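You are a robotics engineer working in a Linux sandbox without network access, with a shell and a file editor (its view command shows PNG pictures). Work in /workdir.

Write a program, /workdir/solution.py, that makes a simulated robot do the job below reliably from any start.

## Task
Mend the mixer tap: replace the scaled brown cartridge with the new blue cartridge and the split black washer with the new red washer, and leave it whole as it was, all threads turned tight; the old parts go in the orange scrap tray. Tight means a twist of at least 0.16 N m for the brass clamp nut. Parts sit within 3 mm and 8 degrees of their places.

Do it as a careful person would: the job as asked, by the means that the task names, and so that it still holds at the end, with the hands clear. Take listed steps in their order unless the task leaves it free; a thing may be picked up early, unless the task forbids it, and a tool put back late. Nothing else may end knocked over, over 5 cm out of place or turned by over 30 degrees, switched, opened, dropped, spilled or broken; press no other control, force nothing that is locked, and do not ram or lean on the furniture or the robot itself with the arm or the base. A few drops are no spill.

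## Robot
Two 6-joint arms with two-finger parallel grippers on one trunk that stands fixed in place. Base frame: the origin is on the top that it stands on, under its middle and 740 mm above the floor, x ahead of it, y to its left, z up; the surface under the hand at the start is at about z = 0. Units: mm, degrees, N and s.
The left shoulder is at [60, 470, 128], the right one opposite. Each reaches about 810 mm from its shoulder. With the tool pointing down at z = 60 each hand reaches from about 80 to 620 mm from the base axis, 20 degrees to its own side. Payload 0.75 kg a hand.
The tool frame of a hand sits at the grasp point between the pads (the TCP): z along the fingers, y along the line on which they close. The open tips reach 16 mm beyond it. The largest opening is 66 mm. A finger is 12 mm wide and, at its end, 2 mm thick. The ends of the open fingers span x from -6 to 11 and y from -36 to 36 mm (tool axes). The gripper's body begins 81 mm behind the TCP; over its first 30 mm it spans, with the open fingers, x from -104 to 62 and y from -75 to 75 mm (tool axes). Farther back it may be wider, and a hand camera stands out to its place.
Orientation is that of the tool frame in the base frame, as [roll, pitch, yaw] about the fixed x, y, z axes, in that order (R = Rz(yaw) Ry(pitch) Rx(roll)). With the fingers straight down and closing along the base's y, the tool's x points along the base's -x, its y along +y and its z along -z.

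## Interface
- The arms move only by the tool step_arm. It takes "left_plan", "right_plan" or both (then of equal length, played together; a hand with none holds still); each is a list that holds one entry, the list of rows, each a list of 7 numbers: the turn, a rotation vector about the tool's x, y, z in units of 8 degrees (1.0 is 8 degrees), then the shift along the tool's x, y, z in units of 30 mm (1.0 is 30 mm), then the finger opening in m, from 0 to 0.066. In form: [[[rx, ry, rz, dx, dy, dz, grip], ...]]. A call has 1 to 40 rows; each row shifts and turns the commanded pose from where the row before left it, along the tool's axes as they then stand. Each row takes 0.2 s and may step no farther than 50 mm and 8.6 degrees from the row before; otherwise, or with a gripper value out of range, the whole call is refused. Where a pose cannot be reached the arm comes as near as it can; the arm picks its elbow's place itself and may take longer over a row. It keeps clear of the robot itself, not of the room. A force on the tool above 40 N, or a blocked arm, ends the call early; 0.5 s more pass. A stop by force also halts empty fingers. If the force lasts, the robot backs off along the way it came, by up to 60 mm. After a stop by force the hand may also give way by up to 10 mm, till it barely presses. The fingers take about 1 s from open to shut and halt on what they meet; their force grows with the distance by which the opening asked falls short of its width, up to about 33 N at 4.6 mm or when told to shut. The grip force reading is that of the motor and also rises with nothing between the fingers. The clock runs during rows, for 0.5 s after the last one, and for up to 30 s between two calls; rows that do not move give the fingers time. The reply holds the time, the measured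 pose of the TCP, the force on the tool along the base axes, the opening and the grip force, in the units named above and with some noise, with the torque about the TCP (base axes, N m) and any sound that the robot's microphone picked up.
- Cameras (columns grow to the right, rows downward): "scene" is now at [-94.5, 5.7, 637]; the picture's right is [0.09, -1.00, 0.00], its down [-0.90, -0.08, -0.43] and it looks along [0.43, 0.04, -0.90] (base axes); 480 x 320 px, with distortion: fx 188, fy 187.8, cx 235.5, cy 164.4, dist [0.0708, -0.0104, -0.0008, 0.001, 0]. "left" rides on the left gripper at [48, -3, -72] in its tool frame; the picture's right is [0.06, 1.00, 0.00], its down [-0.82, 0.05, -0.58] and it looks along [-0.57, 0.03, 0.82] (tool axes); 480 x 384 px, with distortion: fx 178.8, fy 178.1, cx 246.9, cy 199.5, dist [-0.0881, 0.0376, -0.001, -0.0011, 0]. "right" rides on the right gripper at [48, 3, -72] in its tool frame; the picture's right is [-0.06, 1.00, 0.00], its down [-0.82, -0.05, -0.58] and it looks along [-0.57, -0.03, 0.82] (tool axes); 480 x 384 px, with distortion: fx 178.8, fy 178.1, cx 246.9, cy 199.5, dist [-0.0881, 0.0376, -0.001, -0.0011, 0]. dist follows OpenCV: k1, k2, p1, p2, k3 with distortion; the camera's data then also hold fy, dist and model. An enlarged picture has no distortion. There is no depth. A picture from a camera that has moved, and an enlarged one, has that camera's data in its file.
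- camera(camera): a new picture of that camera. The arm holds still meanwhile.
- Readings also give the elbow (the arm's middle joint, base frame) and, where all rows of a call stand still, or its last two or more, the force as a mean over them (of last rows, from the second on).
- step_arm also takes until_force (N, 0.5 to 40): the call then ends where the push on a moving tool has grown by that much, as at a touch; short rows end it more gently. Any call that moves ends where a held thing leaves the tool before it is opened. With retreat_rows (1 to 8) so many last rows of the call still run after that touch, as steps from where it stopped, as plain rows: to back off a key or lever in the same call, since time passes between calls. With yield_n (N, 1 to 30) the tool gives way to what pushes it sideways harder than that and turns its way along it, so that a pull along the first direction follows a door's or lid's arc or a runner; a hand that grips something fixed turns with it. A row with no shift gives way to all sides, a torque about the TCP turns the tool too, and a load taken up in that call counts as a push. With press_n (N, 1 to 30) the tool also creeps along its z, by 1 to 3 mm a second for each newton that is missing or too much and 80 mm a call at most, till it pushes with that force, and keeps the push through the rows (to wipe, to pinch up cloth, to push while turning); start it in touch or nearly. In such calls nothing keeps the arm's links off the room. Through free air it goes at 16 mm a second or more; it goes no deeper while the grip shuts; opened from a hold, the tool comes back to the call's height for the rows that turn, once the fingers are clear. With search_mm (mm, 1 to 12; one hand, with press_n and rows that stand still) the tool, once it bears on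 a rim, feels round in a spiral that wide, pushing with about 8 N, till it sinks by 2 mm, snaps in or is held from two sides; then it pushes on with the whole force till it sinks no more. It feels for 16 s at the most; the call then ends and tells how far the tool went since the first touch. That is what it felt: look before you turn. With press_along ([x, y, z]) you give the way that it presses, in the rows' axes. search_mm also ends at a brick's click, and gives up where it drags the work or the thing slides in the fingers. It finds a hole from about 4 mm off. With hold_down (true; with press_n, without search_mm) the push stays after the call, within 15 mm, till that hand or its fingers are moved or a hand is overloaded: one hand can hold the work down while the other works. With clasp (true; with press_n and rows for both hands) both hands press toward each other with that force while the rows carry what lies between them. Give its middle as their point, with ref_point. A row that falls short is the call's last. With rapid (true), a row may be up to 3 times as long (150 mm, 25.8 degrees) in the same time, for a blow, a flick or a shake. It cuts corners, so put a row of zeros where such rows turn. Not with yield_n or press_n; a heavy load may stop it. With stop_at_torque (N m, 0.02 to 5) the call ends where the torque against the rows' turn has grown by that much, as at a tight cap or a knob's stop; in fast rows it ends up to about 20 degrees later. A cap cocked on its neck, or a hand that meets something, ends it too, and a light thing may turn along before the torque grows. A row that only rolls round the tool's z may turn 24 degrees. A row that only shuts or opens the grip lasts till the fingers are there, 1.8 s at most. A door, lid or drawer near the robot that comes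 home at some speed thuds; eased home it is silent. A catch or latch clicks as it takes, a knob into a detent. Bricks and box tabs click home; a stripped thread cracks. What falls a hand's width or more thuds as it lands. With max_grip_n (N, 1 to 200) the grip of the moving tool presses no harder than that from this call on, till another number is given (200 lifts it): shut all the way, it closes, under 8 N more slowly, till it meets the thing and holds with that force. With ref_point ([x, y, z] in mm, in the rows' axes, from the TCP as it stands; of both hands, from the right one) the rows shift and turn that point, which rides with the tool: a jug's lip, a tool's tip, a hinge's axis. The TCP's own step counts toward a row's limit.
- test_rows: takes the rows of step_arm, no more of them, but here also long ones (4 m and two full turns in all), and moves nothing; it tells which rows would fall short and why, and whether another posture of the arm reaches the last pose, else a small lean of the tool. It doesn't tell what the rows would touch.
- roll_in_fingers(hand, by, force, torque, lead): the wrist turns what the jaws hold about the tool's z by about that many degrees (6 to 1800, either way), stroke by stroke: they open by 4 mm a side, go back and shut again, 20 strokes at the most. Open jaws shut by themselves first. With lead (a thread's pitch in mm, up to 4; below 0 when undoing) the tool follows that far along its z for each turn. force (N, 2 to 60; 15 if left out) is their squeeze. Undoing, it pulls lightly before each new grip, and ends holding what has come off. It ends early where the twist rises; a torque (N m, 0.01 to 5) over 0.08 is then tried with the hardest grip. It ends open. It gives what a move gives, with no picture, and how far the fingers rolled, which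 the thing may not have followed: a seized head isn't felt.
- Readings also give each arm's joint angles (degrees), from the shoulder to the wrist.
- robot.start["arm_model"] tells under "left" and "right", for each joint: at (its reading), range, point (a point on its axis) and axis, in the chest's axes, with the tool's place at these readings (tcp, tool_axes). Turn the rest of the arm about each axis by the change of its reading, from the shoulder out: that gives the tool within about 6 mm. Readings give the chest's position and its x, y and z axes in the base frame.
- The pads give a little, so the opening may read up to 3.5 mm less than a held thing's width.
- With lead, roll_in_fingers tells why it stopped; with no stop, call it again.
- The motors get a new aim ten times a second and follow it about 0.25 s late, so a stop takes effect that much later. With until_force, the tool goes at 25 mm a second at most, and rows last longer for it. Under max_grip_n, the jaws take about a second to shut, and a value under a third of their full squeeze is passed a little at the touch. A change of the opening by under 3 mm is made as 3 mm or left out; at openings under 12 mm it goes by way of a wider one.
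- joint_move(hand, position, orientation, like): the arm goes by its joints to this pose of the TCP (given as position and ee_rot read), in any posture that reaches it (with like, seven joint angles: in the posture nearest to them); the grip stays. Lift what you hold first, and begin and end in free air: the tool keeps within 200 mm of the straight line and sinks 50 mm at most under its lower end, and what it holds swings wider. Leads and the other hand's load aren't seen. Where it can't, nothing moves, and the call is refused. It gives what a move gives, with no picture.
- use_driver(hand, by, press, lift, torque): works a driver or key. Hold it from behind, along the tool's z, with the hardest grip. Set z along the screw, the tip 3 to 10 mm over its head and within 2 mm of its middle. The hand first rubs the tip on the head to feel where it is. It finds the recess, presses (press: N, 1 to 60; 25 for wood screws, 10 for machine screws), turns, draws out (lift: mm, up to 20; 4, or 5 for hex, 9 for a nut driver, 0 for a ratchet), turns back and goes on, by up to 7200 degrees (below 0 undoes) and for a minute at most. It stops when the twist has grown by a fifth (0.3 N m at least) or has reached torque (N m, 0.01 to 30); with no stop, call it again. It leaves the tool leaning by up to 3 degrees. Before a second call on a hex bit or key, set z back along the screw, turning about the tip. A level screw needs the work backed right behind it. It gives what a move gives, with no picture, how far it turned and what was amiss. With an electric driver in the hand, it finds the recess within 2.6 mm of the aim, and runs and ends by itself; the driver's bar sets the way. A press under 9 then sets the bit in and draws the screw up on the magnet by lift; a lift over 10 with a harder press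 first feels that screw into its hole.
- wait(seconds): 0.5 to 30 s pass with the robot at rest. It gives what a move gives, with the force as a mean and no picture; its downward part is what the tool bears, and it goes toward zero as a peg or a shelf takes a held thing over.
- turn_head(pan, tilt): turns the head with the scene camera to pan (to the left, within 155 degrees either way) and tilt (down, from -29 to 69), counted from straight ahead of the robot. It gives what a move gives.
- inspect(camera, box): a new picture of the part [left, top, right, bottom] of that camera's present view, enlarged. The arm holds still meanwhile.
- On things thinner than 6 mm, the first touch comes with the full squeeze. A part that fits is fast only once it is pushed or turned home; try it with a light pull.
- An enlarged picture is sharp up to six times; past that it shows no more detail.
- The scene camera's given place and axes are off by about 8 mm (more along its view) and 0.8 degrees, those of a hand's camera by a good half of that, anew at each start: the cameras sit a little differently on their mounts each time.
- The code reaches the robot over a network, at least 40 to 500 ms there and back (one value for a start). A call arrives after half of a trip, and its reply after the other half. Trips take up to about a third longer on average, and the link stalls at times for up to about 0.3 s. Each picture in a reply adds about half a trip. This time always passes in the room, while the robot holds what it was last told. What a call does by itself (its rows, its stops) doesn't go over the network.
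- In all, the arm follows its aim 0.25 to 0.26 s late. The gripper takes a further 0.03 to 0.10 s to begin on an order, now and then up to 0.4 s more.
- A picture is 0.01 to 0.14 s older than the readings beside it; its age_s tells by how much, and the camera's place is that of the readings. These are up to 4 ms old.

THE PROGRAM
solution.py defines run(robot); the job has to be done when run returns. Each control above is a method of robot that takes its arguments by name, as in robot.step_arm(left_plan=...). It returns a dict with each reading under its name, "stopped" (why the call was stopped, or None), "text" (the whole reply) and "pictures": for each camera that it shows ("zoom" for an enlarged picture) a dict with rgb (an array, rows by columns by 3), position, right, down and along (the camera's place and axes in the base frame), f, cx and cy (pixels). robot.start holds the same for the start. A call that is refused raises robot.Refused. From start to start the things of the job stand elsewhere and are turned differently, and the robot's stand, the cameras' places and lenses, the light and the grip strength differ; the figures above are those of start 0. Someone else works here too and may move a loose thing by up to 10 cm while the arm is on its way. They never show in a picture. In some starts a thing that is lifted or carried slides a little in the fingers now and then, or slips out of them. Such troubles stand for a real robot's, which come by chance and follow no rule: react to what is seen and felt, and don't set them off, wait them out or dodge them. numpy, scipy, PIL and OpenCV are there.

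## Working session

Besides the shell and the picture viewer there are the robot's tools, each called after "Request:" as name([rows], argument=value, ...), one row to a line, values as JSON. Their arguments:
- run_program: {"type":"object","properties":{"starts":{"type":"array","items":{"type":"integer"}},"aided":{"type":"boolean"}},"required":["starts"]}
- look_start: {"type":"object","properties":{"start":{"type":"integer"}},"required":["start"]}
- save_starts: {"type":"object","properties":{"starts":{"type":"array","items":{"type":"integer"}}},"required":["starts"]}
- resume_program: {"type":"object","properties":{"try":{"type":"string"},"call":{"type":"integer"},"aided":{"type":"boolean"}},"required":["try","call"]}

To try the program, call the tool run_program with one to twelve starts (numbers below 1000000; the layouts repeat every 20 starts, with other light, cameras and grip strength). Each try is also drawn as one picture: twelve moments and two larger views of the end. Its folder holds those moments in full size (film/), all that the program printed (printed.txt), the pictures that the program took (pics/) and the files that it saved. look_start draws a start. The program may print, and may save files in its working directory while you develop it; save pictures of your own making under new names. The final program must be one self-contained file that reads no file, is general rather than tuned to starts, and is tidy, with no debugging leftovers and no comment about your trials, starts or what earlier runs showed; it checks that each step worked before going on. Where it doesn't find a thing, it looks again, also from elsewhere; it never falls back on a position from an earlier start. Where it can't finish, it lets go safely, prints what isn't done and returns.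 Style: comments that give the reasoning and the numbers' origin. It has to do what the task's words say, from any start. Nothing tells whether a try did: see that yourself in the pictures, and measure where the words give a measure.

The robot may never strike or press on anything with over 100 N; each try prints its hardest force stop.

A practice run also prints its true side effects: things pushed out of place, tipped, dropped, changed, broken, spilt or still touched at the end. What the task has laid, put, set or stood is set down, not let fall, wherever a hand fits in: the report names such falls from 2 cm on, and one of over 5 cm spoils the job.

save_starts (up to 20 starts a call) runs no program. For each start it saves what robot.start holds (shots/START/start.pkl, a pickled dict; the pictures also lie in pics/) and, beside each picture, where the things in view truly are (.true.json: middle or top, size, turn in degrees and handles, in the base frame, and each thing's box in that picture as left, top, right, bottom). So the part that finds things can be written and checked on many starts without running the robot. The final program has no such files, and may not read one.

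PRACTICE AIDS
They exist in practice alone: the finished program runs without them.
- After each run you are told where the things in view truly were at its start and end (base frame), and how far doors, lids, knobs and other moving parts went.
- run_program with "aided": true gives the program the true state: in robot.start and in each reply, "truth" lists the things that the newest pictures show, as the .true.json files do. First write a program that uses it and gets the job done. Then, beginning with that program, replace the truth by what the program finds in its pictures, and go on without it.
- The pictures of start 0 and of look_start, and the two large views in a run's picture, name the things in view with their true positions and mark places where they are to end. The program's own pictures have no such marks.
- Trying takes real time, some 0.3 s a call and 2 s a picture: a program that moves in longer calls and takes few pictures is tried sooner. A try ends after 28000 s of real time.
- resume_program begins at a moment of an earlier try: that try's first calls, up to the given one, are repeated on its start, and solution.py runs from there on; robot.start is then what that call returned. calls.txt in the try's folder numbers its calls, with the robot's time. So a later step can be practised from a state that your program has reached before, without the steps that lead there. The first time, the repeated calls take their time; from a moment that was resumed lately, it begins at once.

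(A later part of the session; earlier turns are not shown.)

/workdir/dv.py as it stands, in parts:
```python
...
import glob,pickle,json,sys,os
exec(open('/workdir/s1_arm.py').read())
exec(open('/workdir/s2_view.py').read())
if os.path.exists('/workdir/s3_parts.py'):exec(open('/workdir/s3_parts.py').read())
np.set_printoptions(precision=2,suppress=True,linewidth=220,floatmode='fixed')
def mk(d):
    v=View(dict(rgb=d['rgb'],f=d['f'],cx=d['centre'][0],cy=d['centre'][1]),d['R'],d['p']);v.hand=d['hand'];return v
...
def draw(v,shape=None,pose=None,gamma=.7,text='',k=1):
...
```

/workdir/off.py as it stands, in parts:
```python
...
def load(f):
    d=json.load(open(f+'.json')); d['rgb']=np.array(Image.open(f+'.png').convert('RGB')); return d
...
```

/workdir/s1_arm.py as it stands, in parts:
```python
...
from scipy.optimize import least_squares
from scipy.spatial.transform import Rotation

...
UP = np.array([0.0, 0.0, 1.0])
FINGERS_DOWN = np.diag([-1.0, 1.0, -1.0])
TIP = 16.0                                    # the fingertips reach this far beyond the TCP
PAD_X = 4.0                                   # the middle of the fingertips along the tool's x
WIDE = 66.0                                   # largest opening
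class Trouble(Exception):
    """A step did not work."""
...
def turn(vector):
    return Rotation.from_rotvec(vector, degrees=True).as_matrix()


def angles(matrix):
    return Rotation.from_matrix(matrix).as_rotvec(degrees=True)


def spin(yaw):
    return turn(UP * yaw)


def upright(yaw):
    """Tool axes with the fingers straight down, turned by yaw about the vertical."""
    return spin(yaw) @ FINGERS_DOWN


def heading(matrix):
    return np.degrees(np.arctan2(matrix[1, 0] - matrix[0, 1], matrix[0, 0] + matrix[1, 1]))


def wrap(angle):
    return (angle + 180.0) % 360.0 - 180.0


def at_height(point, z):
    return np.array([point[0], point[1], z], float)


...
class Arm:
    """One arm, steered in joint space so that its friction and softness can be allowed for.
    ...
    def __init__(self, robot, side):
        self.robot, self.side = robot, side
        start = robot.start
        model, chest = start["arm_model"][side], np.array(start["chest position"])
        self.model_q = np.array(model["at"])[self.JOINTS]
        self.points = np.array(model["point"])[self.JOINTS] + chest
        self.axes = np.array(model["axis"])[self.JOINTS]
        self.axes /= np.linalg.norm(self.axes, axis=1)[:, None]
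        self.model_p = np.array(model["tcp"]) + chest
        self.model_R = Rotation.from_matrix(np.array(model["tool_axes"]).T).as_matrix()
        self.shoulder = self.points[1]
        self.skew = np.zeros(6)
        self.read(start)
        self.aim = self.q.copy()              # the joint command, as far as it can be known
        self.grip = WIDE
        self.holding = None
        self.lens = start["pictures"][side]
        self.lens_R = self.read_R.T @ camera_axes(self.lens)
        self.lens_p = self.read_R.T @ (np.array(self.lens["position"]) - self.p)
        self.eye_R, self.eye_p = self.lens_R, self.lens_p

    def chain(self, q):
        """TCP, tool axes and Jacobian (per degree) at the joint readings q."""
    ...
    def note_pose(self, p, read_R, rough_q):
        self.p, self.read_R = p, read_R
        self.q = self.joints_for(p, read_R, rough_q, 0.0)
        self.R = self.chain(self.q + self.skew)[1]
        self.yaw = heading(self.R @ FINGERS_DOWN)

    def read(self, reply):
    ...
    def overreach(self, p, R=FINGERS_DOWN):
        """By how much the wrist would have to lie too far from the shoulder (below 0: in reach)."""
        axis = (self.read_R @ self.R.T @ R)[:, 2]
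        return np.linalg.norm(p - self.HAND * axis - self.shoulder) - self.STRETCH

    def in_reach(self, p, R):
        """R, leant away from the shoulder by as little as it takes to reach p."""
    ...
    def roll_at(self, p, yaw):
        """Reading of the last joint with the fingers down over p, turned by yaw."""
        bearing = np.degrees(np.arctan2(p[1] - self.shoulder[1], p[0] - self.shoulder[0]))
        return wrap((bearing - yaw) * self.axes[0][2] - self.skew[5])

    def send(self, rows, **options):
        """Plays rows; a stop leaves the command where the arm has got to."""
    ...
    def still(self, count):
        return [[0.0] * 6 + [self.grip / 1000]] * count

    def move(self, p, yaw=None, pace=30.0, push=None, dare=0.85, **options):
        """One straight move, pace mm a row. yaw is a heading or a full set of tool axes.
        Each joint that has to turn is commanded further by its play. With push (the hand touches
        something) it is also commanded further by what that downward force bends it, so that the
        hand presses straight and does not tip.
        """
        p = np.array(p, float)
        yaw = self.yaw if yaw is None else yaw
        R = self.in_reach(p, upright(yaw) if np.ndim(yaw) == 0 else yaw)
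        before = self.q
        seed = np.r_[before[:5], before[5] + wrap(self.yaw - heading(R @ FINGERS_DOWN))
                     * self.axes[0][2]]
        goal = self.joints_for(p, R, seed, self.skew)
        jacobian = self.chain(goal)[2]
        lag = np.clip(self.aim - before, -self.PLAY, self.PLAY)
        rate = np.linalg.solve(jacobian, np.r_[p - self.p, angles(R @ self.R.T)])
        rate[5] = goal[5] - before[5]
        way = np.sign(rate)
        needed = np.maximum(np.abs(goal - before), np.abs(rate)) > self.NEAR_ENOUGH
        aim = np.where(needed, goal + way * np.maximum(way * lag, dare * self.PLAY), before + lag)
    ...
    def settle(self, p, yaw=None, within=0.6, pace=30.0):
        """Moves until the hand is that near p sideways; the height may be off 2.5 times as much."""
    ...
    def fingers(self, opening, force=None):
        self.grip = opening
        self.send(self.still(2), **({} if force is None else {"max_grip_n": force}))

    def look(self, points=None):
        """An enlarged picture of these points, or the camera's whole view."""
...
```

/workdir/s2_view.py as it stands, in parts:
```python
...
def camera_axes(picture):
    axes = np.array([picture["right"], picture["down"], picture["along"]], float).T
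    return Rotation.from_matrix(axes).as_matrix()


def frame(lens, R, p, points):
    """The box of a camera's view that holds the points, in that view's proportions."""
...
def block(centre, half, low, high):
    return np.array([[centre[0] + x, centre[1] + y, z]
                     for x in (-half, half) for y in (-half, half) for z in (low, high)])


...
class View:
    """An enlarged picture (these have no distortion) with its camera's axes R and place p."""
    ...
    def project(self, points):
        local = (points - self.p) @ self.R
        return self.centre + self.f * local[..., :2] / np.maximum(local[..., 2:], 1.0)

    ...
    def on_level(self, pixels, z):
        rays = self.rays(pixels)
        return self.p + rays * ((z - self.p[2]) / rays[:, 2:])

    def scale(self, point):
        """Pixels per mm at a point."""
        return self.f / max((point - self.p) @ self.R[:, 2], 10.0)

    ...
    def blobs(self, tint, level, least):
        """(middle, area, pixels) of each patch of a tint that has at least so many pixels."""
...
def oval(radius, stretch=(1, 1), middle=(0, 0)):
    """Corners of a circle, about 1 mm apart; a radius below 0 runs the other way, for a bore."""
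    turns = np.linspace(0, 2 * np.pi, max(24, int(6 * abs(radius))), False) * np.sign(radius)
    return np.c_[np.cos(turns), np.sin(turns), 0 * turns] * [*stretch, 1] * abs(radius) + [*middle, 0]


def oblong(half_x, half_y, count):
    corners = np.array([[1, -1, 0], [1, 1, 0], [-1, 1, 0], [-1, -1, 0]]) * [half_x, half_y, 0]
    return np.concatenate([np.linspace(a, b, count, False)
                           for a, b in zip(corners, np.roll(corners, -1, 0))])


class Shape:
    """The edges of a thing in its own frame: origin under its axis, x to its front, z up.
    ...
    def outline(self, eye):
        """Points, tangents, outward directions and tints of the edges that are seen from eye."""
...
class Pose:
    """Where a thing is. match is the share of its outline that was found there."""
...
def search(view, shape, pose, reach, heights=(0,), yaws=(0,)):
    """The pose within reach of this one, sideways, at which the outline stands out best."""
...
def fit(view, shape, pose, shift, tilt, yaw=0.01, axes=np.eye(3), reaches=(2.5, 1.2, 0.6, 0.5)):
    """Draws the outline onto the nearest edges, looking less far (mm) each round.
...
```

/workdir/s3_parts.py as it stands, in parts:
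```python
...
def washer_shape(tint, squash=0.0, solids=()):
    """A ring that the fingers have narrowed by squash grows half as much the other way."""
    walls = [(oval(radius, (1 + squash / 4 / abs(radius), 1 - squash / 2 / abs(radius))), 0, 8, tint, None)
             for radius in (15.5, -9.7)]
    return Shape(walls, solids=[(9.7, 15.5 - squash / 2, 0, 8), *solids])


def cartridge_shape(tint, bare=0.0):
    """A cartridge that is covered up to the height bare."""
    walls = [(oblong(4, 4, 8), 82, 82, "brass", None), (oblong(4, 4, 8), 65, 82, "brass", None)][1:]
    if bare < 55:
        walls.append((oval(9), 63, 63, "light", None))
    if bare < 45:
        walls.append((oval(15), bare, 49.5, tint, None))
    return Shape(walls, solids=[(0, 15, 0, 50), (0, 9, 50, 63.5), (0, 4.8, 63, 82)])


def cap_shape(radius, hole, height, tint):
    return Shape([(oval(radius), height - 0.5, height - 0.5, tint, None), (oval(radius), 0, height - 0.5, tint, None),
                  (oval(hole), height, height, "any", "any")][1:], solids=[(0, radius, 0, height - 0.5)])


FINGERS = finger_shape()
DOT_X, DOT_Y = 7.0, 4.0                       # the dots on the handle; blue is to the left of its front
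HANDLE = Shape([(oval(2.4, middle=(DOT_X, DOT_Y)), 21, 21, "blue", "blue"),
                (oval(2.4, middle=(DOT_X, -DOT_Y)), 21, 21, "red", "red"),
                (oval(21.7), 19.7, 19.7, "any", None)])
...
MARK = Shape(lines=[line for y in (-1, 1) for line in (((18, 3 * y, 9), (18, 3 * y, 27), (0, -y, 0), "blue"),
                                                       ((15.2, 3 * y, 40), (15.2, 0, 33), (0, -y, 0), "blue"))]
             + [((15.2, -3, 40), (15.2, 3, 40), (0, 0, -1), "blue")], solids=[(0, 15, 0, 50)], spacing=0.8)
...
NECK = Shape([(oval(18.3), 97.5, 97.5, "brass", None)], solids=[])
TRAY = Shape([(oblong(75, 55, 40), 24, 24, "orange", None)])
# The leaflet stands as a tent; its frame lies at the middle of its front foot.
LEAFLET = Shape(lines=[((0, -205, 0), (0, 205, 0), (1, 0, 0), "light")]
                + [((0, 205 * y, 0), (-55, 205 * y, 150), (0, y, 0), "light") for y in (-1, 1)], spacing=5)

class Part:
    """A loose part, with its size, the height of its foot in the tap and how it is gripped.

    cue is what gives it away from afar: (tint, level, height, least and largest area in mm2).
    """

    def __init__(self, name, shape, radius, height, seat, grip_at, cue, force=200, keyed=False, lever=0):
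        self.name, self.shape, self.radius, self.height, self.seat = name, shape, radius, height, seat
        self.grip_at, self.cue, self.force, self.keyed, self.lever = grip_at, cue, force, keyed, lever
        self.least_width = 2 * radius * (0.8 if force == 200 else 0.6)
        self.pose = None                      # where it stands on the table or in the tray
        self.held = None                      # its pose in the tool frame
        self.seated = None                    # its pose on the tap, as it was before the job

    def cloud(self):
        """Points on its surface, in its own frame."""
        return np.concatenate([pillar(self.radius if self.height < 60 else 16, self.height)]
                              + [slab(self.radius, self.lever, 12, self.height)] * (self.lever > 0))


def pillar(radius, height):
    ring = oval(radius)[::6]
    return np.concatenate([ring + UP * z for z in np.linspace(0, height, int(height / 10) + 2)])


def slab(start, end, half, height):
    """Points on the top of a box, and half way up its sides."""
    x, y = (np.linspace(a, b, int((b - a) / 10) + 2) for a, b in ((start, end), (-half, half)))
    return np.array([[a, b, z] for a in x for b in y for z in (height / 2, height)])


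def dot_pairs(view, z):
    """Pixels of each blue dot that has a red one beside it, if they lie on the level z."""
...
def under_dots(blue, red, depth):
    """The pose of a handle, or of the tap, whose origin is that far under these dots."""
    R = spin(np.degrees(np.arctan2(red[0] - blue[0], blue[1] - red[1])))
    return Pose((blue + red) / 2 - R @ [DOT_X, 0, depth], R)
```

View /tmp/m.png

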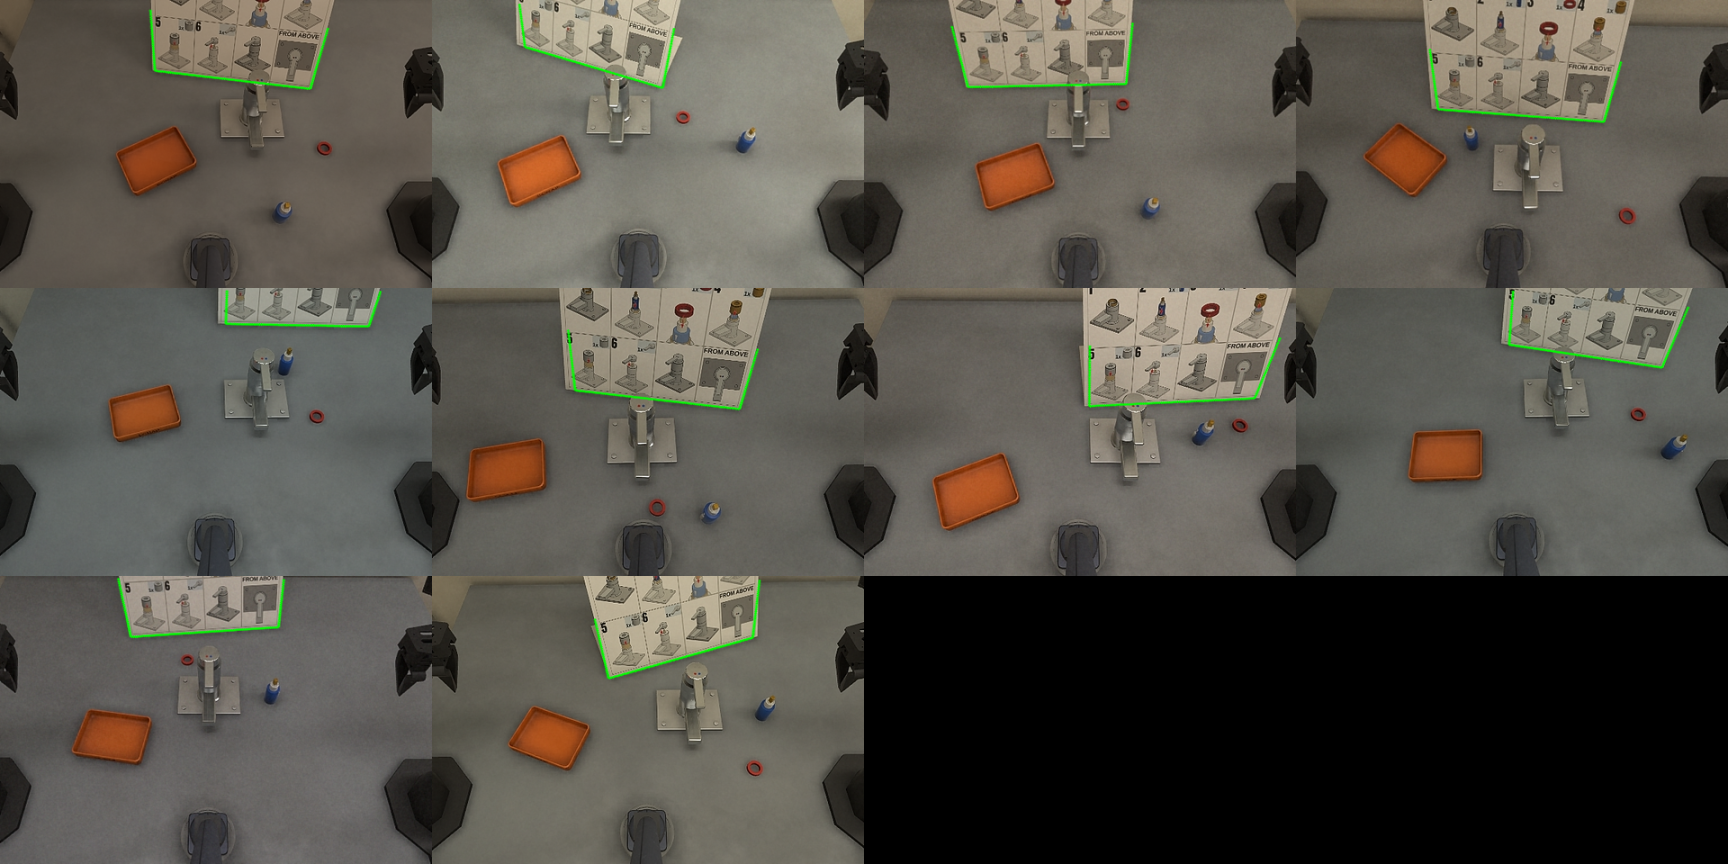

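```bash
cd /workdir && python3 - <<'E'
s=open('s3_parts.py').read()
s=s.replace('''[(oblong(4, 4, 8), 82, 82, "brass", None), (oblong(4, 4, 8), 65, 82, "brass", None)][1:]''','''[(oblong(4, 4, 8), 65, 82, "brass", None)]''')
s=s.replace('''[(oval(radius), height - 0.5, height - 0.5, tint, None), (oval(radius), 0, height - 0.5, tint, None),
                  (oval(hole), height, height, "any", "any")][1:]''','''[(oval(radius), 0, height - 0.5, tint, None),
                  (oval(hole), height, height, "any", "any")]''')
s=s.replace("-205, 0), (0, 205, 0)","-210, 0), (0, 210, 0)").replace("205 * y","210 * y")
a=s.index("class Part:");b=s.index("def pillar")
s=s[:a]+'''class Part:
    """A loose thing: its size, the height of its foot in the tap and how it is gripped.

    tips is how far above its foot the fingertips take it, and twists by how much the camera's side
    of the hand may be turned from its front (None if it is round). cue is what gives it away from
    afar: a tint, how much of it, at what height, and the least and largest area in mm2.
    """

    def __init__(self, name, shape, radius, height, seat, tips, cue, squeeze=200, twists=None, lever=0):
        self.name, self.shape, self.radius, self.height, self.seat = name, shape, radius, height, seat
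        self.tips, self.cue, self.squeeze, self.twists = tips, cue, squeeze, twists
        self.least_width = radius * (1.6 if squeeze == 200 else 1.2)
        self.cloud = np.concatenate([pillar(radius, height)] + [slab(radius, lever, 12, height)] * (lever > 0))
        self.pose = None                      # where it stands, on the table or in the tray
        self.held = None                      # its pose in the tool frame


'''+s[b:]
open('s3_parts.py','w').write(s)
E
cat > s4_room.py <<'E'
# ---------------------------------------------------------------------------------------------
# Room for the hand
# ---------------------------------------------------------------------------------------------

class Room:
    """What stands on the table, as points on its surfaces."""

    def __init__(self, things):
        self.things = things
        self.fixed = {"post": np.concatenate([pillar(22, 420), pillar(48, 25)])}

    def add_tap(self, pose):
        self.fixed["tap"] = pose(np.concatenate([slab(-55, 55, 75, 10), slab(25, 128, 16, 66),
                                                 pillar(26, 131), pillar(6, 148)]))

    def add_leaflet(self, pose):
        self.fixed["leaflet"] = pose([[x, y, 265 - 2.75 * abs(x + 96)] for x in np.arange(0, -193, -6)
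                                      for y in np.arange(-215, 216, 14)])

    def points(self, without=()):
        return np.concatenate([cloud for name, cloud in self.fixed.items() if name not in without]
                              + [thing.pose(thing.cloud) for thing in self.things
                                 if thing.pose is not None and thing not in without])

    @staticmethod
    def gap(points, p, R, opening):
        """Distance from the points to the hand: the fingers in four slices, camera and body."""
        boxes = np.array([(-1 - 0.36 * b, 9 + 0.2 * b, opening / 2 + 2 + 0.43 * b, TIP - b, TIP - a)
                          for a, b in ((0, 10), (10, 25), (25, 55), (55, 97))]
                         + [(30, 64, 24, -100, -58), (-104, 62, 75, -220, -81)])
        local = ((points[np.hypot(*(points - p)[:, :2].T) < 230] - p) @ R)[:, None]
        low, high = boxes[:, [0, 2, 3]] * [1, -1, 1], boxes[:, [1, 2, 4]]
        return np.linalg.norm(np.maximum(np.maximum(low - local, local - high), 0), axis=2).min(initial=99)

    def best(self, arm, options, opening, without=()):
        """Of the hand poses (p, R, cost), the one in reach with most room for its cost, or None."""
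        points, best, top = self.points(without), None, -np.inf
        for p, R, cost in sorted(options, key=lambda option: option[2]):
            if 25 - cost <= top:
                break
            if arm.overreach(p, R) > 0 or abs(arm.roll_at(p, heading(R @ FINGERS_DOWN))) > arm.ROLL_LIMIT:
                continue
            gap = self.gap(points, p, R, opening)
            if gap > 2 and min(gap, 25) - cost > top:
                best, top = (p, R), min(gap, 25) - cost
        return best

    def spot(self, part, arms, near, front, keep_free=None):
        """A free place on the table for a part, which all these arms reach with the fingers down."""
        points = self.points([part])
        if "leaflet" in self.fixed:           # its place is known least well
            points = np.r_[points, self.fixed["leaflet"] + front[:, 0] * 50]
        if keep_free is not None:
            points = np.r_[points, keep_free(pillar(25, 10))]
        places = np.array([[x, y, 0.0] for x in range(60, 470, 10) for y in range(-380, 381, 10)])
        for arm in arms:
            span = np.hypot(*(places - arm.shoulder)[:, :2].T)
            places = places[(span > 230) & (span < 570)]
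        rim = (part.cloud[part.cloud[:, 2] == part.height] @ front.T)[:, :2]
        gaps = cKDTree(points[:, :2]).query(places[:, None, :2] + rim, distance_upper_bound=70)[0].min(1)
        # The hand's body reaches 62 mm towards the post, so places near that count as narrow.
        gaps = np.minimum(np.minimum(gaps, 65), np.hypot(places[:, 0], places[:, 1]) - 70)
        if not (gaps > 22).any():
            raise Trouble("there is no free place for the " + part.name)
        return Pose(places[(gaps - np.linalg.norm(places - near, axis=1) / 10 - 99 * (gaps <= 22)).argmax()], front)


E
cat > s5_job.py <<'E'
# ---------------------------------------------------------------------------------------------
# Finding, picking and placing
# ---------------------------------------------------------------------------------------------

CRUISE = 205.0                                # at this height of the TCP a held part clears the tap
ALL_ROUND = range(-180, 180, 15)


class Bench:
    """The two arms, the cameras and all that is known of the things on the table."""

    def __init__(self, robot):
        self.robot = robot
        self.arms = [Arm(robot, "right"), Arm(robot, "left")]
        self.handle = Part("handle", HANDLE, 22, 21, 135, 3, ("blue", 0.08, 21, 8, 50),
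                           twists=(0, -25, 25, 180), lever=83)
        self.shroud = Part("shroud", cap_shape(25.5, 10.25, 44.5, "any"), 25.5, 44.5, 86, 12,
                           ("dark", 0.2, 44, 120, 600))
        self.nut = Part("nut", cap_shape(21.5, 9.75, 39, "brass"), 21.5, 39, 88.5, 9, ("brass", 0.2, 35, 700, 3500))
        self.old_washer = Part("old washer", washer_shape("dark"), 15.5, 8, 116, 2, ("dark", 0.3, 6, 250, 1100), 8)
        self.old_cartridge = Part("old cartridge", cartridge_shape("brass"), 15, 82, 66, 36,
                                  ("brass", 0.2, 75, 30, 400))
        self.washer = Part("new washer", washer_shape("red"), 15.5, 8, 116, 2, ("red", 0.25, 6, 200, 1100), 5)
        self.cartridge = Part("new cartridge", cartridge_shape("blue"), 15, 82, 66, 20, ("blue", 0.15, 33, 250, 2500),
                              twists=(0, -15, 15, -30, 30, -45, 45, 180, -150, 150))
        self.tray = Part("tray", TRAY, 0.1, 25, 0, 0, ("orange", 0.35, 24, 9000, 26000))
        self.tray.cloud = np.concatenate([oblong(75, 55, 14) + UP * z for z in (12, 25)])
        self.room = Room([self.handle, self.shroud, self.nut, self.old_washer, self.old_cartridge,
                          self.washer, self.cartridge, self.tray])
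        self.busy = None                      # the arm that is out over the table
        self.tap = {}                         # the tap's pose as each arm reads it
        self.lens, self.aside = None, np.eye(3)

    # -- moving about --

    def travel(self, arm, p, R, within=2.0):
        """Up, across at the cruising height, and down to p; the other arm gets out of the way."""
        if self.busy not in (None, arm):
            self.rest(self.busy)
        self.busy = arm
        if np.hypot(*(p - arm.p)[:2]) > 20 or np.abs(angles(R @ arm.R.T)).max() > 20:
            z = max(CRUISE, min(p[2], arm.p[2]))
            if arm.p[2] < z - 8:
                arm.move(at_height(arm.p, z))
            # The hand's body needs 160 mm from the post to turn.
            for place, axes in ((arm.p, arm.R), (p, R)):
                distance = np.hypot(place[0], place[1])
                if distance < 150:
                    arm.move(at_height(place * 160 / distance, z), axes)
            arm.move(at_height(p, max(z, p[2])), R)
        if arm.p[2] > p[2] + 40:              # a long move may end 8 mm off
            arm.settle(at_height(p, arm.p[2]), R, 4)
            arm.move(p + UP * 10, R)
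        arm.settle(p, R, within)

    def rest(self, arm):
        """To the arm's own side, where it is clear of the work and of the scene camera's view."""
        self.busy = arm
        self.travel(arm, np.array([190.0, np.sign(arm.shoulder[1]) * 340, 250]), upright(0), 6)
        self.busy = None

    # -- looking --

    def scene(self, points):
        R, p = self.aside @ camera_axes(self.lens), np.array(self.lens["position"], float)
        picture = self.robot.inspect(camera="scene", box=frame(self.lens, R, p, points))["pictures"]["zoom"]
        return View(picture, R, p)

    def measure(self, arm, shape, guess, reach, shift, tilt=0.4, yaw=0.01, yaws=(0,), heights=(0,), axes=np.eye(3)):
        """Takes a picture of a shape that is within reach of the guess, and fits it."""
        edges = guess(shape.outline((arm.p + arm.R @ arm.eye_p - guess.p) @ guess.R)[0])
        view = arm.look(np.concatenate([edges + step for step in block((0, 0), reach + 3, -3, 3)]))
        return fit(view, shape, search(view, shape, guess, reach, heights, yaws), shift, tilt, yaw, axes)

    def check_camera(self, arm):
        """The fingers show how the camera really sits on the hand."""
        arm.fingers(WIDE)
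        view = arm.look(Pose(arm.p, arm.R)([[x, y, z] for x in (-8, 8) for y in (-44, 44) for z in (-10, 22)]))
        view.hand = None
        pose = fit(view, FINGERS, search(view, FINGERS, Pose(arm.p, arm.R), 11, range(-9, 10, 3)), 4, 0.45, 0.45)
        if pose.match < 0.8:
            raise Trouble("the %s camera does not show its fingers" % arm.side)
        arm.eye_R, arm.eye_p = pose.R.T @ view.R, (view.p - pose.p) @ pose.R

    def check_wrist(self, arm, tap):
        """Sights the dots on the tap from several places, which gives its pose and the wrist's skew."""
        dots, sights = tap([DOT_X, 0, 156]), []
        home = at_height(arm.shoulder - dots, 0)
        near = max(0.0, np.linalg.norm(home) - 525)          # the reach at the cruising height
        home /= np.linalg.norm(home)
        for back, aside, z in ((40, 0, 270), (5, 40, 205), (5, -40, 205), (0, 0, 190), (60, 0, 205), (20, 0, 240)):
            if len(sights) == 4:
                break
            p = at_height(dots + home * (near + back) + np.cross(UP, home) * aside, z)
            # The camera looks between the fingers, so it has to be on the side away from the dots.
            away = p - dots + home * 15
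            self.travel(arm, p, upright(np.degrees(np.arctan2(-away[1], -away[0]))), 4)
            view = arm.look(block(dots, 22 if sights else 45, 146, 166))
            pairs = dot_pairs(view, 156)
            if len(pairs) == 1:
                sights.append((arm.p, arm.q, np.c_[(pairs[0] - view.centre) / view.f, [1, 1]]))
                dots = view.on_level(pairs[0], 156).mean(0)

        def misses(x):
            result = [x[:3] * 0.03]           # a skew of 3 degrees weighs as a miss of 0.1 mm
            for p, q, rays in sights:
                R = arm.chain(q + np.r_[0, 0, 0, x[:3]])[1]
                local = ((x[3:6] + np.outer([1, -1], [x[6], x[7], 0]) - p) @ R - arm.eye_p) @ arm.eye_R
                result.append((local - rays * local[:, 2:])[:, :2].ravel())
            return np.concatenate(result)

        solved = least_squares(misses, np.r_[0, 0, 0, dots, tap.R[:2, 1] * DOT_Y])
        if len(sights) < 4 or solved.fun.std() > 0.8:
            raise Trouble("the %s camera cannot sight the tap" % arm.side)
        arm.skew[3:], dots, half = solved.x[:3], solved.x[3:6], at_height(solved.x[6:], 0)
        arm.note_pose(arm.p, arm.read_R, arm.q)
        self.tap[arm] = under_dots(dots + half, dots - half, 156)
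        return solved.fun.std()

    def tiles(self, z):
        """Enlarged scene pictures that cover the table in reach, its middle first."""
        for x, y in ((260, 0), (260, -260), (260, 260), (60, -130), (60, 130), (460, -130), (460, 130)):
            yield self.scene([[x + a, y + b, z] for a in (-125, 125) for b in (-160, 160)])

    def survey(self):
        for arm in self.arms:
            self.rest(arm)
        self.robot.turn_head(pan=0, tilt=60)
        self.lens = self.robot.camera(camera="scene")["pictures"]["scene"]
        for view in self.tiles(156):
            pairs = dot_pairs(view, 156)
            if pairs:                         # the leaflet shows such dots too, but stands farther off
                dots = min((view.on_level(pair, 156) for pair in pairs), key=lambda pair: pair[0][0])
                break
        else:
            raise Trouble("the tap is not in sight")
        tap = under_dots(*dots, 156)
        self.room.add_tap(tap)
        # The right arm does the fitting, unless the tap is near the end of its reach only.
        right, left = (arm.overreach(tap([0, 0, 160])) for arm in self.arms)
        self.main, self.helper = self.arms[::-1] if right > max(left + 35, -10) else self.arms
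        for arm in (self.helper, self.main):
            self.check_camera(arm)
            self.check_wrist(arm, tap)
        self.rest(self.main)
        tap = self.tap[self.main]
        self.room.add_tap(tap)
        # The scene camera sits a little askew; the dots, whose place is now known, show by how much.
        self.aside = Rotation.align_vectors([tap([DOT_X, 0, 156]) - view.p], [dots.mean(0) - view.p])[0].as_matrix()
        view = self.scene([[x, y, 0] for x in (20, 620) for y in (-420, 420)])
        pose = search(view, LEAFLET, Pose(tap([-170, 0, 0]), tap.R), 260, yaws=range(-32, 33, 4))
        if pose.match > 0.5:
            self.room.add_leaflet(search(view, LEAFLET, pose, 25, yaws=range(-3, 4)))
        for thing in (self.tray, self.washer, self.cartridge):
            thing.pose = next(iter(self.candidates(view, thing)), None)

    def candidates(self, view, part):
        """Where patches of the part's cue lie on the table, the largest first."""
        tint, level, z, least, most = part.cue
        found = []
        for middle, count, pixels in view.blobs(tint, level, 8):
            p = view.on_level(middle, z)[0]
            area = count / view.scale(p) ** 2
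            if not (least < area < most and 0 < p[0] < 600 and abs(p[1]) < 520):
                continue
            pose = Pose(at_height(p, 0), match=area)
            if part is self.tray:
                centre, (a, b), yaw = cv2.minAreaRect(np.float32(view.on_level(pixels, z)[:, :2]))
                pose = Pose(at_height(centre, 0), spin(yaw + 90 * (b > a)), area)
            elif self.tray.pose and (np.abs((p - self.tray.pose.p) @ self.tray.pose.R)[:2] < (85, 65)).all():
                continue
            # What is drawn on the leaflet seems to lie under it.
            if "leaflet" not in self.room.fixed or self.hidden_by_leaflet(view, p) is False:
                found.append(pose)
        return sorted(found, key=lambda pose: -pose.match)

    def hidden_by_leaflet(self, view, p):
        sheet = self.room.fixed["leaflet"]
        return bool(np.linalg.norm(view.project(sheet) - view.project(p), axis=1).min() < 10 * view.scale(p))

    def overlook(self, arm, pose, yaw=0.0, back=0.0):
        """Brings the hand over a place at the cruising height, turned as near to yaw as is safe."""
        options = []
        for twist in ALL_ROUND:
            R = upright(yaw + twist)
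            p = at_height(pose.p + R[:, 0] * back, CRUISE)
            options.append((p, arm.in_reach(p, R), abs(twist) / 6))
        self.travel(arm, *(self.room.best(arm, options, arm.grip) or min(options, key=lambda o: o[2])[:2]), 5)

    def confirm(self, arm, part, guess):
        """The part's pose if the hand camera finds it standing near the guess, else None."""
        self.overlook(arm, guess, wrap(guess.yaw + 180) if part is self.handle else 0.0)
        if part is self.handle:
            view = arm.look(block(guess.p, 45, 0, 25))
            pairs = dot_pairs(view, guess.p[2] + 21)
            if not pairs:
                return None
            guess = under_dots(*view.on_level(pairs[0], guess.p[2] + 21), 21)
        square = part.height > 80
        pose = self.measure(arm, part.shape, guess, 3 if part is self.handle else 22, (5, 5, 4),
                            yaw=8 if square or part in (self.handle, self.tray) else 0.01,
                            yaws=range(-45, 45, 10) if square else (0,))
        if pose.match < 0.4:
            return None
        return self.front_of_cartridge(arm, pose) if part is self.cartridge else pose

    def front_of_cartridge(self, arm, pose):
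        """The square stem leaves four ways for the rib to point; each view shows two at best."""
        first = pose.yaw % 90 - 45
        for twist in (0, 180, 90, -90):
            self.overlook(arm, pose, wrap(first + twist), 45)
            pose = self.measure(arm, self.cartridge.shape, pose, 6, (3, 3, 2), yaw=8)
            view = arm.look(block(pose.p, 22, 0, 60))
            mark = search(view, MARK, pose, 0.1, yaws=[way + step for way in range(0, 360, 90) for step in (-4, 0, 4)])
            if mark.match > 0.55:
                return Pose(pose.p, mark.R)
        return None

    def locate(self, arm, part):
        """Finds a part where it was last seen or, if someone has moved it, wherever it is now."""
        pose = part.pose and self.confirm(arm, part, part.pose)
        if not pose:
            raise Trouble("the %s is not in sight" % part.name)
        part.pose = pose

    # -- handling --

    def grasp(self, arm, part, pose, tips, pitches=(0,), without=(), pad=PAD_X):
        """The best hand pose to take a part with the fingertips that far above its foot, or None."""
        options = []
        for twist in part.twists or ALL_ROUND:
            yaw = twist + (pose.yaw + 180 if part.twists else 0)
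            for pitch in pitches:
                R = upright(yaw) @ turn([0, pitch, 0])
                tip = pose.p + UP * (tips + 5 * abs(np.sin(np.radians(pitch))))
                options.append((tip - R @ [pad, 0, TIP], R, abs(pitch) * 0.8 + abs(twist) / (15 if part.twists else 45)))
        return self.room.best(arm, options, self.ajar(part), [part, *without])

    @staticmethod
    def ajar(part):
        return min(WIDE, 2 * part.radius + 18)

    def grip(self, arm, part, pose):
        """Shuts the fingers on a part that stands at pose."""
        arm.fingers(0, part.squeeze)
        if not part.least_width < arm.opening < 2 * part.radius + 2.5:
            arm.fingers(self.ajar(part))
            raise Trouble("the fingers did not close on the " + part.name)
        part.held = Pose((pose.p - arm.p) @ arm.R * [1, 0, 1], arm.R.T @ pose.R)
        arm.holding = part

    def let_go(self, arm):
        part, arm.holding = arm.holding, None
        arm.move(arm.p, arm.R, push=0)        # or the hand would spring on as it opens
        arm.fingers(self.ajar(part))

    def in_hand(self, arm):
        """Sees how the held part lies in the fingers; it can slide, and swing about their tips."""
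        part = arm.holding
        shape = part.shape
        if part.squeeze < 200:
            shape = washer_shape(part.cue[0], max(0.0, 2 * part.radius - arm.opening - 0.5))
            part.held.R = Rotation.align_vectors([part.held.R[:, 2]], [-UP])[0].as_matrix() @ FINGERS_DOWN
        hand = Pose(arm.p, arm.R)
        guess = Pose(hand(part.held.p), arm.R @ part.held.R)
        pose = self.measure(arm, shape, guess, 3, (2, 0.5, 2), (1.5, 4), 3 if part.twists else 0.01, axes=arm.R)
        if pose.match < 0.3:
            raise Trouble("it is not clear how the %s lies in the fingers" % part.name)
        part.held = Pose((pose.p - arm.p) @ arm.R, arm.R.T @ pose.R)

    def hand_for(self, arm, pose, keyed, without=()):
        """The best hand pose that brings the held part to pose, or None."""
        part, options = arm.holding, []
        for twist in (0,) if keyed else ALL_ROUND:
            R = spin(twist) @ pose.R @ part.held.R.T
            options.append((pose.p - R @ part.held.p, R, abs(heading(R @ FINGERS_DOWN)) / 45))
        return self.room.best(arm, options, self.ajar(part), [part, *without])

    def pick(self, arm, part):
        arm.fingers(WIDE)
        self.locate(arm, part)
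        hand = self.grasp(arm, part, part.pose, part.tips, range(-24, 25, 8))
        if hand is None:
            raise Trouble("there is no room to take the " + part.name)
        p, R = hand
        self.travel(arm, p + UP * min(part.height - part.tips + 18, 50), R)
        pose = self.measure(arm, part.shape, part.pose, 6, (3, 3, 3), yaw=3 if part.twists else 0.01)
        if pose.match < 0.4:
            raise Trouble("the %s has gone from under the hand" % part.name)
        p, part.pose = p + pose.p - part.pose.p, pose
        arm.fingers(self.ajar(part))
        arm.settle(p + UP * 5, R, 1.5)
        arm.settle(p, R, 0.8)
        self.grip(arm, part, pose)
        part.pose = None
        arm.move(arm.p + UP * 30, pace=10)

    def put(self, arm, pose):
        """Stands the held part on the surface at pose."""
        part = arm.holding
        self.in_hand(arm)
        hand = self.hand_for(arm, pose, part is self.handle)
        if hand is None:
            raise Trouble("there is no room to put the %s down" % part.name)
        p, R = hand
        self.travel(arm, p + UP * 14, R)
        # A command 4 N beyond the surface stands the part on it; a hand that sinks on has not met it.
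        for depth in (0, 5, 10):
            arm.move(p - UP * depth, R, pace=4, push=4)
            if arm.p[2] > p[2] - depth - 2.5:
                break
        hand = Pose(arm.p, arm.R)
        part.pose = Pose(hand(part.held.p), spin(heading(arm.R @ part.held.R)))
        self.let_go(arm)
        arm.move(arm.p + UP * (part.height - part.tips + 15), pace=15)


# ---------------------------------------------------------------------------------------------
# The job
# ---------------------------------------------------------------------------------------------

class Job(Bench):

    def at_tap(self, arm, z):
        tap = self.tap[arm]
        return Pose(tap.p + UP * z, tap.R)

    def see_on_tap(self, arm, shape, foot, top, **options):
        """Hovers over the tap with the hand empty, and measures a shape whose origin is at foot."""
        guess = self.at_tap(arm, foot)
        arm.fingers(WIDE)
        self.travel(arm, self.at_tap(arm, max(top + TIP + 8, 150)).p, upright(guess.yaw + 180), 1.5)
        return self.measure(arm, shape, guess, 4, **{"shift": (2, 2, 2), **options})

    def pull_off(self, arm, part, pose, tips):
        p, R = self.grasp(arm, part, pose, tips, range(-8, 9, 4), ["tap"], 1.0 if part is self.nut else PAD_X)
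        arm.fingers(self.ajar(part))
        self.travel(arm, p, R, 0.8)
        if part is self.nut:
            self.unscrew(arm, p, pose)
        else:
            self.grip(arm, part, pose)
        clear = (102 if part is self.old_cartridge else 152) - part.seat
        arm.move(p + UP * (clear + 4), R, pace=5)
        arm.settle(p + UP * (clear + 6), R, 2)

    def roll(self, arm, by):
        count = int(abs(by) / 22) + 1
        arm.aim[5] += by * arm.ROLL_WAY
        arm.send([[0.0, 0.0, by / count / 8, 0.0, 0.0, 0.0, arm.grip / 1000]] * count + arm.still(1))

    def stroke_start(self, arm, p, roll):
        """Turns the open hand over p till its last joint reads roll."""
        self.roll(arm, (roll - arm.q[5]) * arm.ROLL_WAY)
        arm.settle(p, arm.yaw, 0.8)

    def unscrew(self, arm, p, pose):
        nut = self.nut
        for stroke in range(12):
            self.stroke_start(arm, p, 135 * arm.ROLL_WAY)
            self.grip(arm, nut, pose)
            self.roll(arm, -270)
            if stroke >= 4:                   # the thread has about 3.3 turns
                low = arm.p[2]
                arm.move(arm.p + UP * 10, pace=4)
                if arm.p[2] > low + 6:
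                    arm.move(p + UP * 3, arm.yaw, pace=4)
                    self.let_go(arm)
                    break
            self.let_go(arm)
        else:
            raise Trouble("the nut does not come loose")
        arm.settle(p, pose.yaw + 180, 0.8)
        self.grip(arm, nut, Pose(pose.p + UP * 5, pose.R))

    def park(self, part):
        arm, tap = self.main, self.tap[self.main]
        pose = self.see_on_tap(arm, part.shape, part.seat, max(148, part.seat + part.height),
                               yaw=2 if part.twists else 0.01)
        if pose.match < 0.35:
            raise Trouble("the %s is not seen on the tap" % part.name)
        part.seated = pose
        self.pull_off(arm, part, pose, part.tips)
        try:
            relay = self.room.spot(self.cartridge, self.arms, tap.p, tap.R)
        except Trouble:
            relay = None
        self.put(arm, self.room.spot(part, [arm], tap.p, tap.R, relay))

    def scrap(self, part, end):
        def reaches(arm):
            return arm.overreach(self.at_tap(arm, 150).p) < 0 and arm.overreach(self.tray.pose.p + UP * 60) < -30
        arm = next(filter(reaches, (self.main, self.helper)), self.main)
        pose = self.see_on_tap(arm, cartridge_shape("brass", 58), 66, 148, shift=(2, 2, 1), yaw=2)
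        self.pull_off(arm, part, Pose(pose.p + UP * (part.seat - 66), pose.R), max(part.tips, 3))
        if not reaches(arm):
            tap = self.tap[arm]
            self.put(arm, self.room.spot(part, self.arms, tap.p, tap.R))
            arm = self.helper
            self.pick(arm, part)
        self.locate(arm, self.tray)
        self.put(arm, Pose(self.tray.pose([end * 30, 0, 4])))

    def fetch(self, part):
        arm, tap = self.main, self.tap[self.main]
        if self.grasp(arm, part, part.pose, part.tips, range(-16, 17, 8)) is None:
            self.pick(self.helper, part)
            self.put(self.helper, self.room.spot(part, self.arms, tap.p, tap.R))
        self.pick(arm, part)

    def slide_on(self, part, seat, entry, steps):
        """Lowers the held part from entry towards its seat; steps are (height above it, push)."""
        arm = self.main
        keyed = bool(part.twists)
        self.in_hand(arm)
        p, R = self.hand_for(arm, seat, keyed, ["tap"])
        self.travel(arm, p + UP * (entry + 8), R)
        for nudge in ((0, 0), (0, 0), (1.2, 0), (-1.2, 0), (0, 1.2), (0, -1.2)):
            self.in_hand(arm)
            p, R = self.hand_for(arm, Pose(seat([*nudge, 0]), seat.R), keyed, ["tap"])
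            arm.settle(p + UP * (entry + 3), R, 0.5)
            for height, push in steps:
                arm.move(p + UP * height, R, pace=4, push=push)
                if arm.p[2] > p[2] + height + 3:
                    break
            else:
                return p, R
            arm.move(p + UP * (entry + 6), R, pace=5)
        raise Trouble("the %s does not go on" % part.name)

    def press(self, p, R, pushes):
        arm = self.main
        for push in pushes:
            arm.move(p, R, pace=4, push=push)
            if "snap" in arm.text:
                return True
        return False

    def rise(self):
        self.let_go(self.main)
        self.main.move(at_height(self.main.p, self.at_tap(self.main, 180).p[2]), pace=15)

    def fit_cartridge(self):
        arm, part = self.main, self.cartridge
        neck = self.see_on_tap(arm, NECK, 0, 98)
        seat = Pose(neck.p + UP * part.seat, self.tap[arm].R)
        self.fetch(part)
        p, R = self.slide_on(part, seat, 33, ((29, 2), (24, 5), (18, 6)))
        self.let_go(arm)
        # The fingers take it again higher up, or they would meet the neck.
        arm.settle(p + UP * 36, R, 1)
        self.grip(arm, part, Pose(seat.p + UP * 18, seat.R))
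        arm.move(p + UP * 27, R, pace=4, push=6)
        self.press(p + UP * 18, R, (6, 10, 15))
        self.rise()
        self.stem = self.see_on_tap(arm, cartridge_shape("blue", 33), 66, 148, yaw=3)

    def fit_washer(self):
        arm, part = self.main, self.washer
        self.fetch(part)
        p, R = self.slide_on(part, Pose(self.stem.p + UP * 50, self.stem.R), 32, ((19, 0), (11, 1), (6, 1), (1, 2)))
        self.press(p + UP, R, (5,))
        self.rise()
        self.see_on_tap(arm, part.shape, 116, 148, tilt=4)

    def fit_nut(self):
        arm, part = self.main, self.nut
        self.fetch(part)
        p, R = self.slide_on(part, part.seated, 60, ((44, 0), (33, 0), (24, 0), (15, 0), (9, 1), (5, 3)))
        self.press(p + UP * 5, R, (5,))
        self.let_go(arm)
        p = part.seated.p + UP * (part.tips + TIP + 3)
        for stroke in range(10):
            self.stroke_start(arm, p, -135 * arm.ROLL_WAY)
            self.grip(arm, part, part.seated)
            arm.move(arm.p, arm.R, push=3)
            self.roll(arm, 270)
            twist = arm.twist
            arm.holding = None
            arm.fingers(self.ajar(part))
            if abs(twist) > 0.25:
                break
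        arm.move(self.at_tap(arm, 180).p, pace=15)
        self.see_on_tap(arm, part.shape, part.seat, 148)

    def fit_shroud(self):
        arm, part = self.main, self.shroud
        self.fetch(part)
        p, R = self.slide_on(part, part.seated, 62, ((46, 0), (37, 1), (25, 1), (13, 1), (4, 2)))
        self.press(p, R, (6, 12, 18, 24))
        self.rise()
        self.see_on_tap(arm, part.shape, part.seat, 148)
        self.stem = self.see_on_tap(arm, cartridge_shape("blue", 58), 66, 148, shift=(2, 2, 1), yaw=3)

    def fit_handle(self):
        arm, part = self.main, self.handle
        self.fetch(part)
        p, R = self.slide_on(part, Pose(at_height(self.stem.p, part.seated.p[2]), self.stem.R), 13, ((10, 2), (6, 3)))
        self.press(p, R, (4, 8, 14, 20, 26))
        self.rise()
        self.see_on_tap(arm, part.shape, part.seat, 156, yaw=3)

    def run(self):
        self.survey()
        for part in (self.handle, self.shroud, self.nut):
            self.park(part)
        self.scrap(self.old_washer, 1)
        self.scrap(self.old_cartridge, -1)
        self.fit_cartridge()
        self.fit_washer()
        self.fit_nut()
        self.fit_shroud()
        self.fit_handle()
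        self.rest(self.main)


def run(robot):
    Job(robot).run()
E
python3 - <<'E'
s=open('/workdir/s1_arm.py').read()
s=s.replace("from scipy.spatial.transform","from scipy.spatial import cKDTree\nfrom scipy.spatial.transform")
open('/workdir/s1_arm.py','w').write(s)
E
cat > /tmp/t.py <<'E'
import sys; sys.path.insert(0,'/workdir')
from dv import *
class RB:pass
d=pickle.load(open('runs/023_start101/d.pkl','rb'));rb=RB();rb.start=d['start']
for s in('left','right'):
    a=Arm(rb,s);print(s,a.axes[0],a.q,a.yaw,a.roll_at(a.p,a.yaw))
    for dq in(40,):
        p,R,J=a.chain(a.q+[0,0,0,0,0,dq]);print(heading(R@FINGERS_DOWN),angles(a.R.T@R),a.roll_at(p,heading(R@FINGERS_DOWN)),a.q[5]+dq)
E
python3 /tmp/t.py
```

```text
left [ 0.00  0.00 -1.00] [ -0.06  -2.56  80.73  -0.00 102.68  -0.21] -0.10000367838584431 -0.16805089046943067
39.899780222362054 [ -0.03   0.00 -40.00] 39.830699829168594 39.78697812230325
right [0.00 0.00 1.00] [ 37.61  -4.55  81.76  -0.07 103.53  37.44] 0.10211789364752637 37.46110966320782
-39.89778529967252 [ 0.03 -0.00 40.00] 77.4617465099588 77.43513498970586
```

```bash
cd /workdir && sed -i 's/arm.ROLL_WAY/arm.way/g' s5_job.py && python3 - <<'E'
s=open('/workdir/s1_arm.py').read()
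s=s.replace("        self.shoulder = self.points[1]\n","        self.shoulder = self.points[1]\n        self.way = self.axes[0][2]            # the left arm counts its turns the other way round\n")
s=s.replace("(bearing - yaw) * self.axes[0][2] -","(bearing - yaw) * self.way -")
s=s.replace('''wrap(self.yaw - heading(R @ FINGERS_DOWN))
                     * self.axes[0][2]]''','''wrap(self.yaw - heading(R @ FINGERS_DOWN)) * self.way]''')
open('/workdir/s1_arm.py','w').write(s)
E
cat > dev.py <<'E'

# ======== dev hooks ========
import pickle,time,traceback,sys,functools
np.set_printoptions(precision=1,suppress=True,linewidth=250,floatmode='fixed')
LOG=open('log.txt','w');REC=[];ST=dict(t=0,depth=0,n=0,truth={},path=[])
def log(*a): print('%4d %5.0f'%(ST['n'],ST['t']),' '*ST['depth'],*a,file=LOG,flush=True)
def short(x):
    if isinstance(x,Part):return x.name
    if isinstance(x,Arm):return x.side[0]
    if isinstance(x,Pose):return 'P%s y%.0f t%.1f m%.2f'%(x.p,x.yaw,x.tilt,x.match)
    if isinstance(x,np.ndarray):return str(x) if x.ndim==1 else 'R%.0f'%heading(x@FINGERS_DOWN)
    if isinstance(x,(Shape,View)):return ''
    if isinstance(x,(tuple,list)):return '('+' '.join(short(y) for y in x)+')'
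    if isinstance(x,float):return '%.2f'%x
    return str(x)[:40]
def trace(cls,name):
    f=getattr(cls,name)
    @functools.wraps(f)
    def g(self,*a,**k):
        log('>',name,*[short(x) for x in a]);ST['depth']+=1;ST['path'].append(name+':'+','.join(x.name for x in a if isinstance(x,Part)))
        try:r=f(self,*a,**k)
        except Exception as e:log('!!',name,type(e).__name__,e);raise
        finally:ST['depth']-=1;ST['path'].pop()
        if r is not None:log('<',name,short(r))
        return r
    setattr(cls,name,g)
for c in(Bench,Job):
    for n,f in list(vars(c).items()):
        if callable(f) and not isinstance(f,staticmethod) and n not in('__init__','travel','scene','measure','tiles','candidates','hidden_by_leaflet','overlook','grasp','hand_for','at_tap','roll','stroke_start','run','attempt','on_table','free_of'):trace(c,n)
_fit=fit
def vd(view):return dict(rgb=view.rgb.astype(np.uint8),f=view.f,centre=view.centre,R=view.R,p=view.p,hand=view.hand)
def fit(view,shape,pose,*a,**k):
    r=_fit(view,shape,pose,*a,**k)
    REC.append(dict(v=vd(view),shape=shape.__dict__,guess=ST.get('guess',pose).__dict__.copy(),start=pose.__dict__.copy(),pose=r.__dict__.copy(),args=a,kw=k,path='/'.join(ST['path']),n=ST['n'],truth=ST['truth'],opt=ST.get('opt')))
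    g=ST.pop('guess',pose);log('fit#%d'%(len(REC)-1),'s%.2f'%pose.match,short(r),'d',r.p-g.p,'rot',angles(r.R@g.R.T))
    return r
_measure=Bench.measure
def measure(self,arm,shape,guess,*a,**k):ST['guess']=guess;ST['opt']=(a,k);return _measure(self,arm,shape,guess,*a,**k)
Bench.measure=measure
_look=Arm.look
def look(self,*a):
    v=_look(self,*a);ST['last']=v;return v
Arm.look=look
_search=search
def search(view,shape,pose,*a,**k):
    r=_search(view,shape,pose,*a,**k)
    if shape in(MARK,LEAFLET):
        REC.append(dict(v=vd(view),shape=shape.__dict__,guess=pose.__dict__.copy(),start=pose.__dict__.copy(),pose=r.__dict__.copy(),args=a,kw=k,path='/'.join(ST['path'])+'/search',n=ST['n'],truth=ST['truth']));log('search#%d'%(len(REC)-1),short(r))
    return r
_move=Arm.move
def move(self,p,yaw=None,pace=30.,push=None,**k):
    _move(self,p,yaw,pace,push,**k)
    if push is not None:log('push',push,'to',np.array(p),'err',self.p-p,'F',self.force,'op',self.opening)
Arm.move=move
_fingers=Arm.fingers
def fingers(self,o,f=None):
    _fingers(self,o,f)
    if o==0:log('shut',self.side[0],self.opening,'at',self.p,'yaw %.0f'%self.yaw)
Arm.fingers=fingers
_roll=Job.roll
def roll(self,arm,by):
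    _roll(self,arm,by)
    if arm.grip==0:log('roll',round(by),'twist',arm.twist,'p',arm.p,'F',arm.force,'q5 %.1f aim %.1f'%(arm.q[5],arm.aim[5]),'op',arm.opening)
Job.roll=roll
class Spy:
    def __init__(self,r):self._r=r;self.start=r.start;self.Refused=r.Refused
    def __getattr__(self,n):
        f=getattr(self._r,n)
        def g(**k):
            r=f(**k);ST['n']+=1;ST['t']=r.get('time_s',ST['t'])
            if r.get('stopped'):log('STOP',r['stopped'])
            for l in r['text'].split('\n'):
                if 'heard' in l:log('HEARD',l[:150])
            if r.get('truth') and r.get('pictures'):
                for t in r['truth']:
                    if 'centre' in t:
                        o=ST['truth'].get(t['name']);ST['truth']={**ST['truth'],t['name']:t}
                        if o is None or np.abs(np.subtract(o['centre'],t['centre'])).max()>0.5 or o['tilt']!=t['tilt']:log('    T',t['name'],t['centre'],'y',t['yaw'],'t',t['tilt'],t['foot_top_z'])
            return r
        return g
_run=run
def run(robot):
    t=time.time()
    try:_run(Spy(robot))
    except Exception:log(traceback.format_exc());print('EXC',traceback.format_exc()[-300:])
    finally:pickle.dump(REC,open('rec.pkl','wb'));log('END real %.0f'%(time.time()-t))
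E
cat > mk.sh <<'E'
#!/bin/bash
cd /workdir; cat s1_arm.py s2_view.py s3_parts.py s4_room.py s5_job.py > final.py
if [ "$1" = final ]; then cp final.py solution.py; else cat final.py dev.py > solution.py; fi
python3 -m py_compile solution.py && python3 -m pyflakes final.py 2>/dev/null; true
E
chmod +x mk.sh; ./mk.sh
cat > ov.py <<'E'
# ov.py RUNDIR [filter|ids] : overlay sheet of recorded fits
from dv import *
def load(d):return pickle.load(open(d+'/rec.pkl','rb'))
def P(d):return Pose(d['p'],d['R'],d['match'])
def S(d):s=Shape();s.__dict__.update(d);return s
if __name__=='__main__':
    ims=[]
    for d in sorted(glob.glob('runs/'+sys.argv[1])):
        for k,r in enumerate(load(d)):
            a=sys.argv[2]
            if (a[0].isdigit() and any(int(x.split('-')[0])<=k<=int(x.split('-')[-1]) for x in a.split(','))) or (not a[0].isdigit() and __import__('re').search(a,r['path'])):
                ims.append(draw(mk(r['v']),S(r['shape']),P(r['pose']),text='%s #%d %.2f %s'%(d.split('start')[1],k,r['pose']['match'],r['path'].split('/')[-1][:22])))
    cols=int(sys.argv[3]) if len(sys.argv)>3 else 6
    print(len(ims));sheet(ims[:30],cols,min(1,3.9/cols))
E
```

```text
(no output)
```

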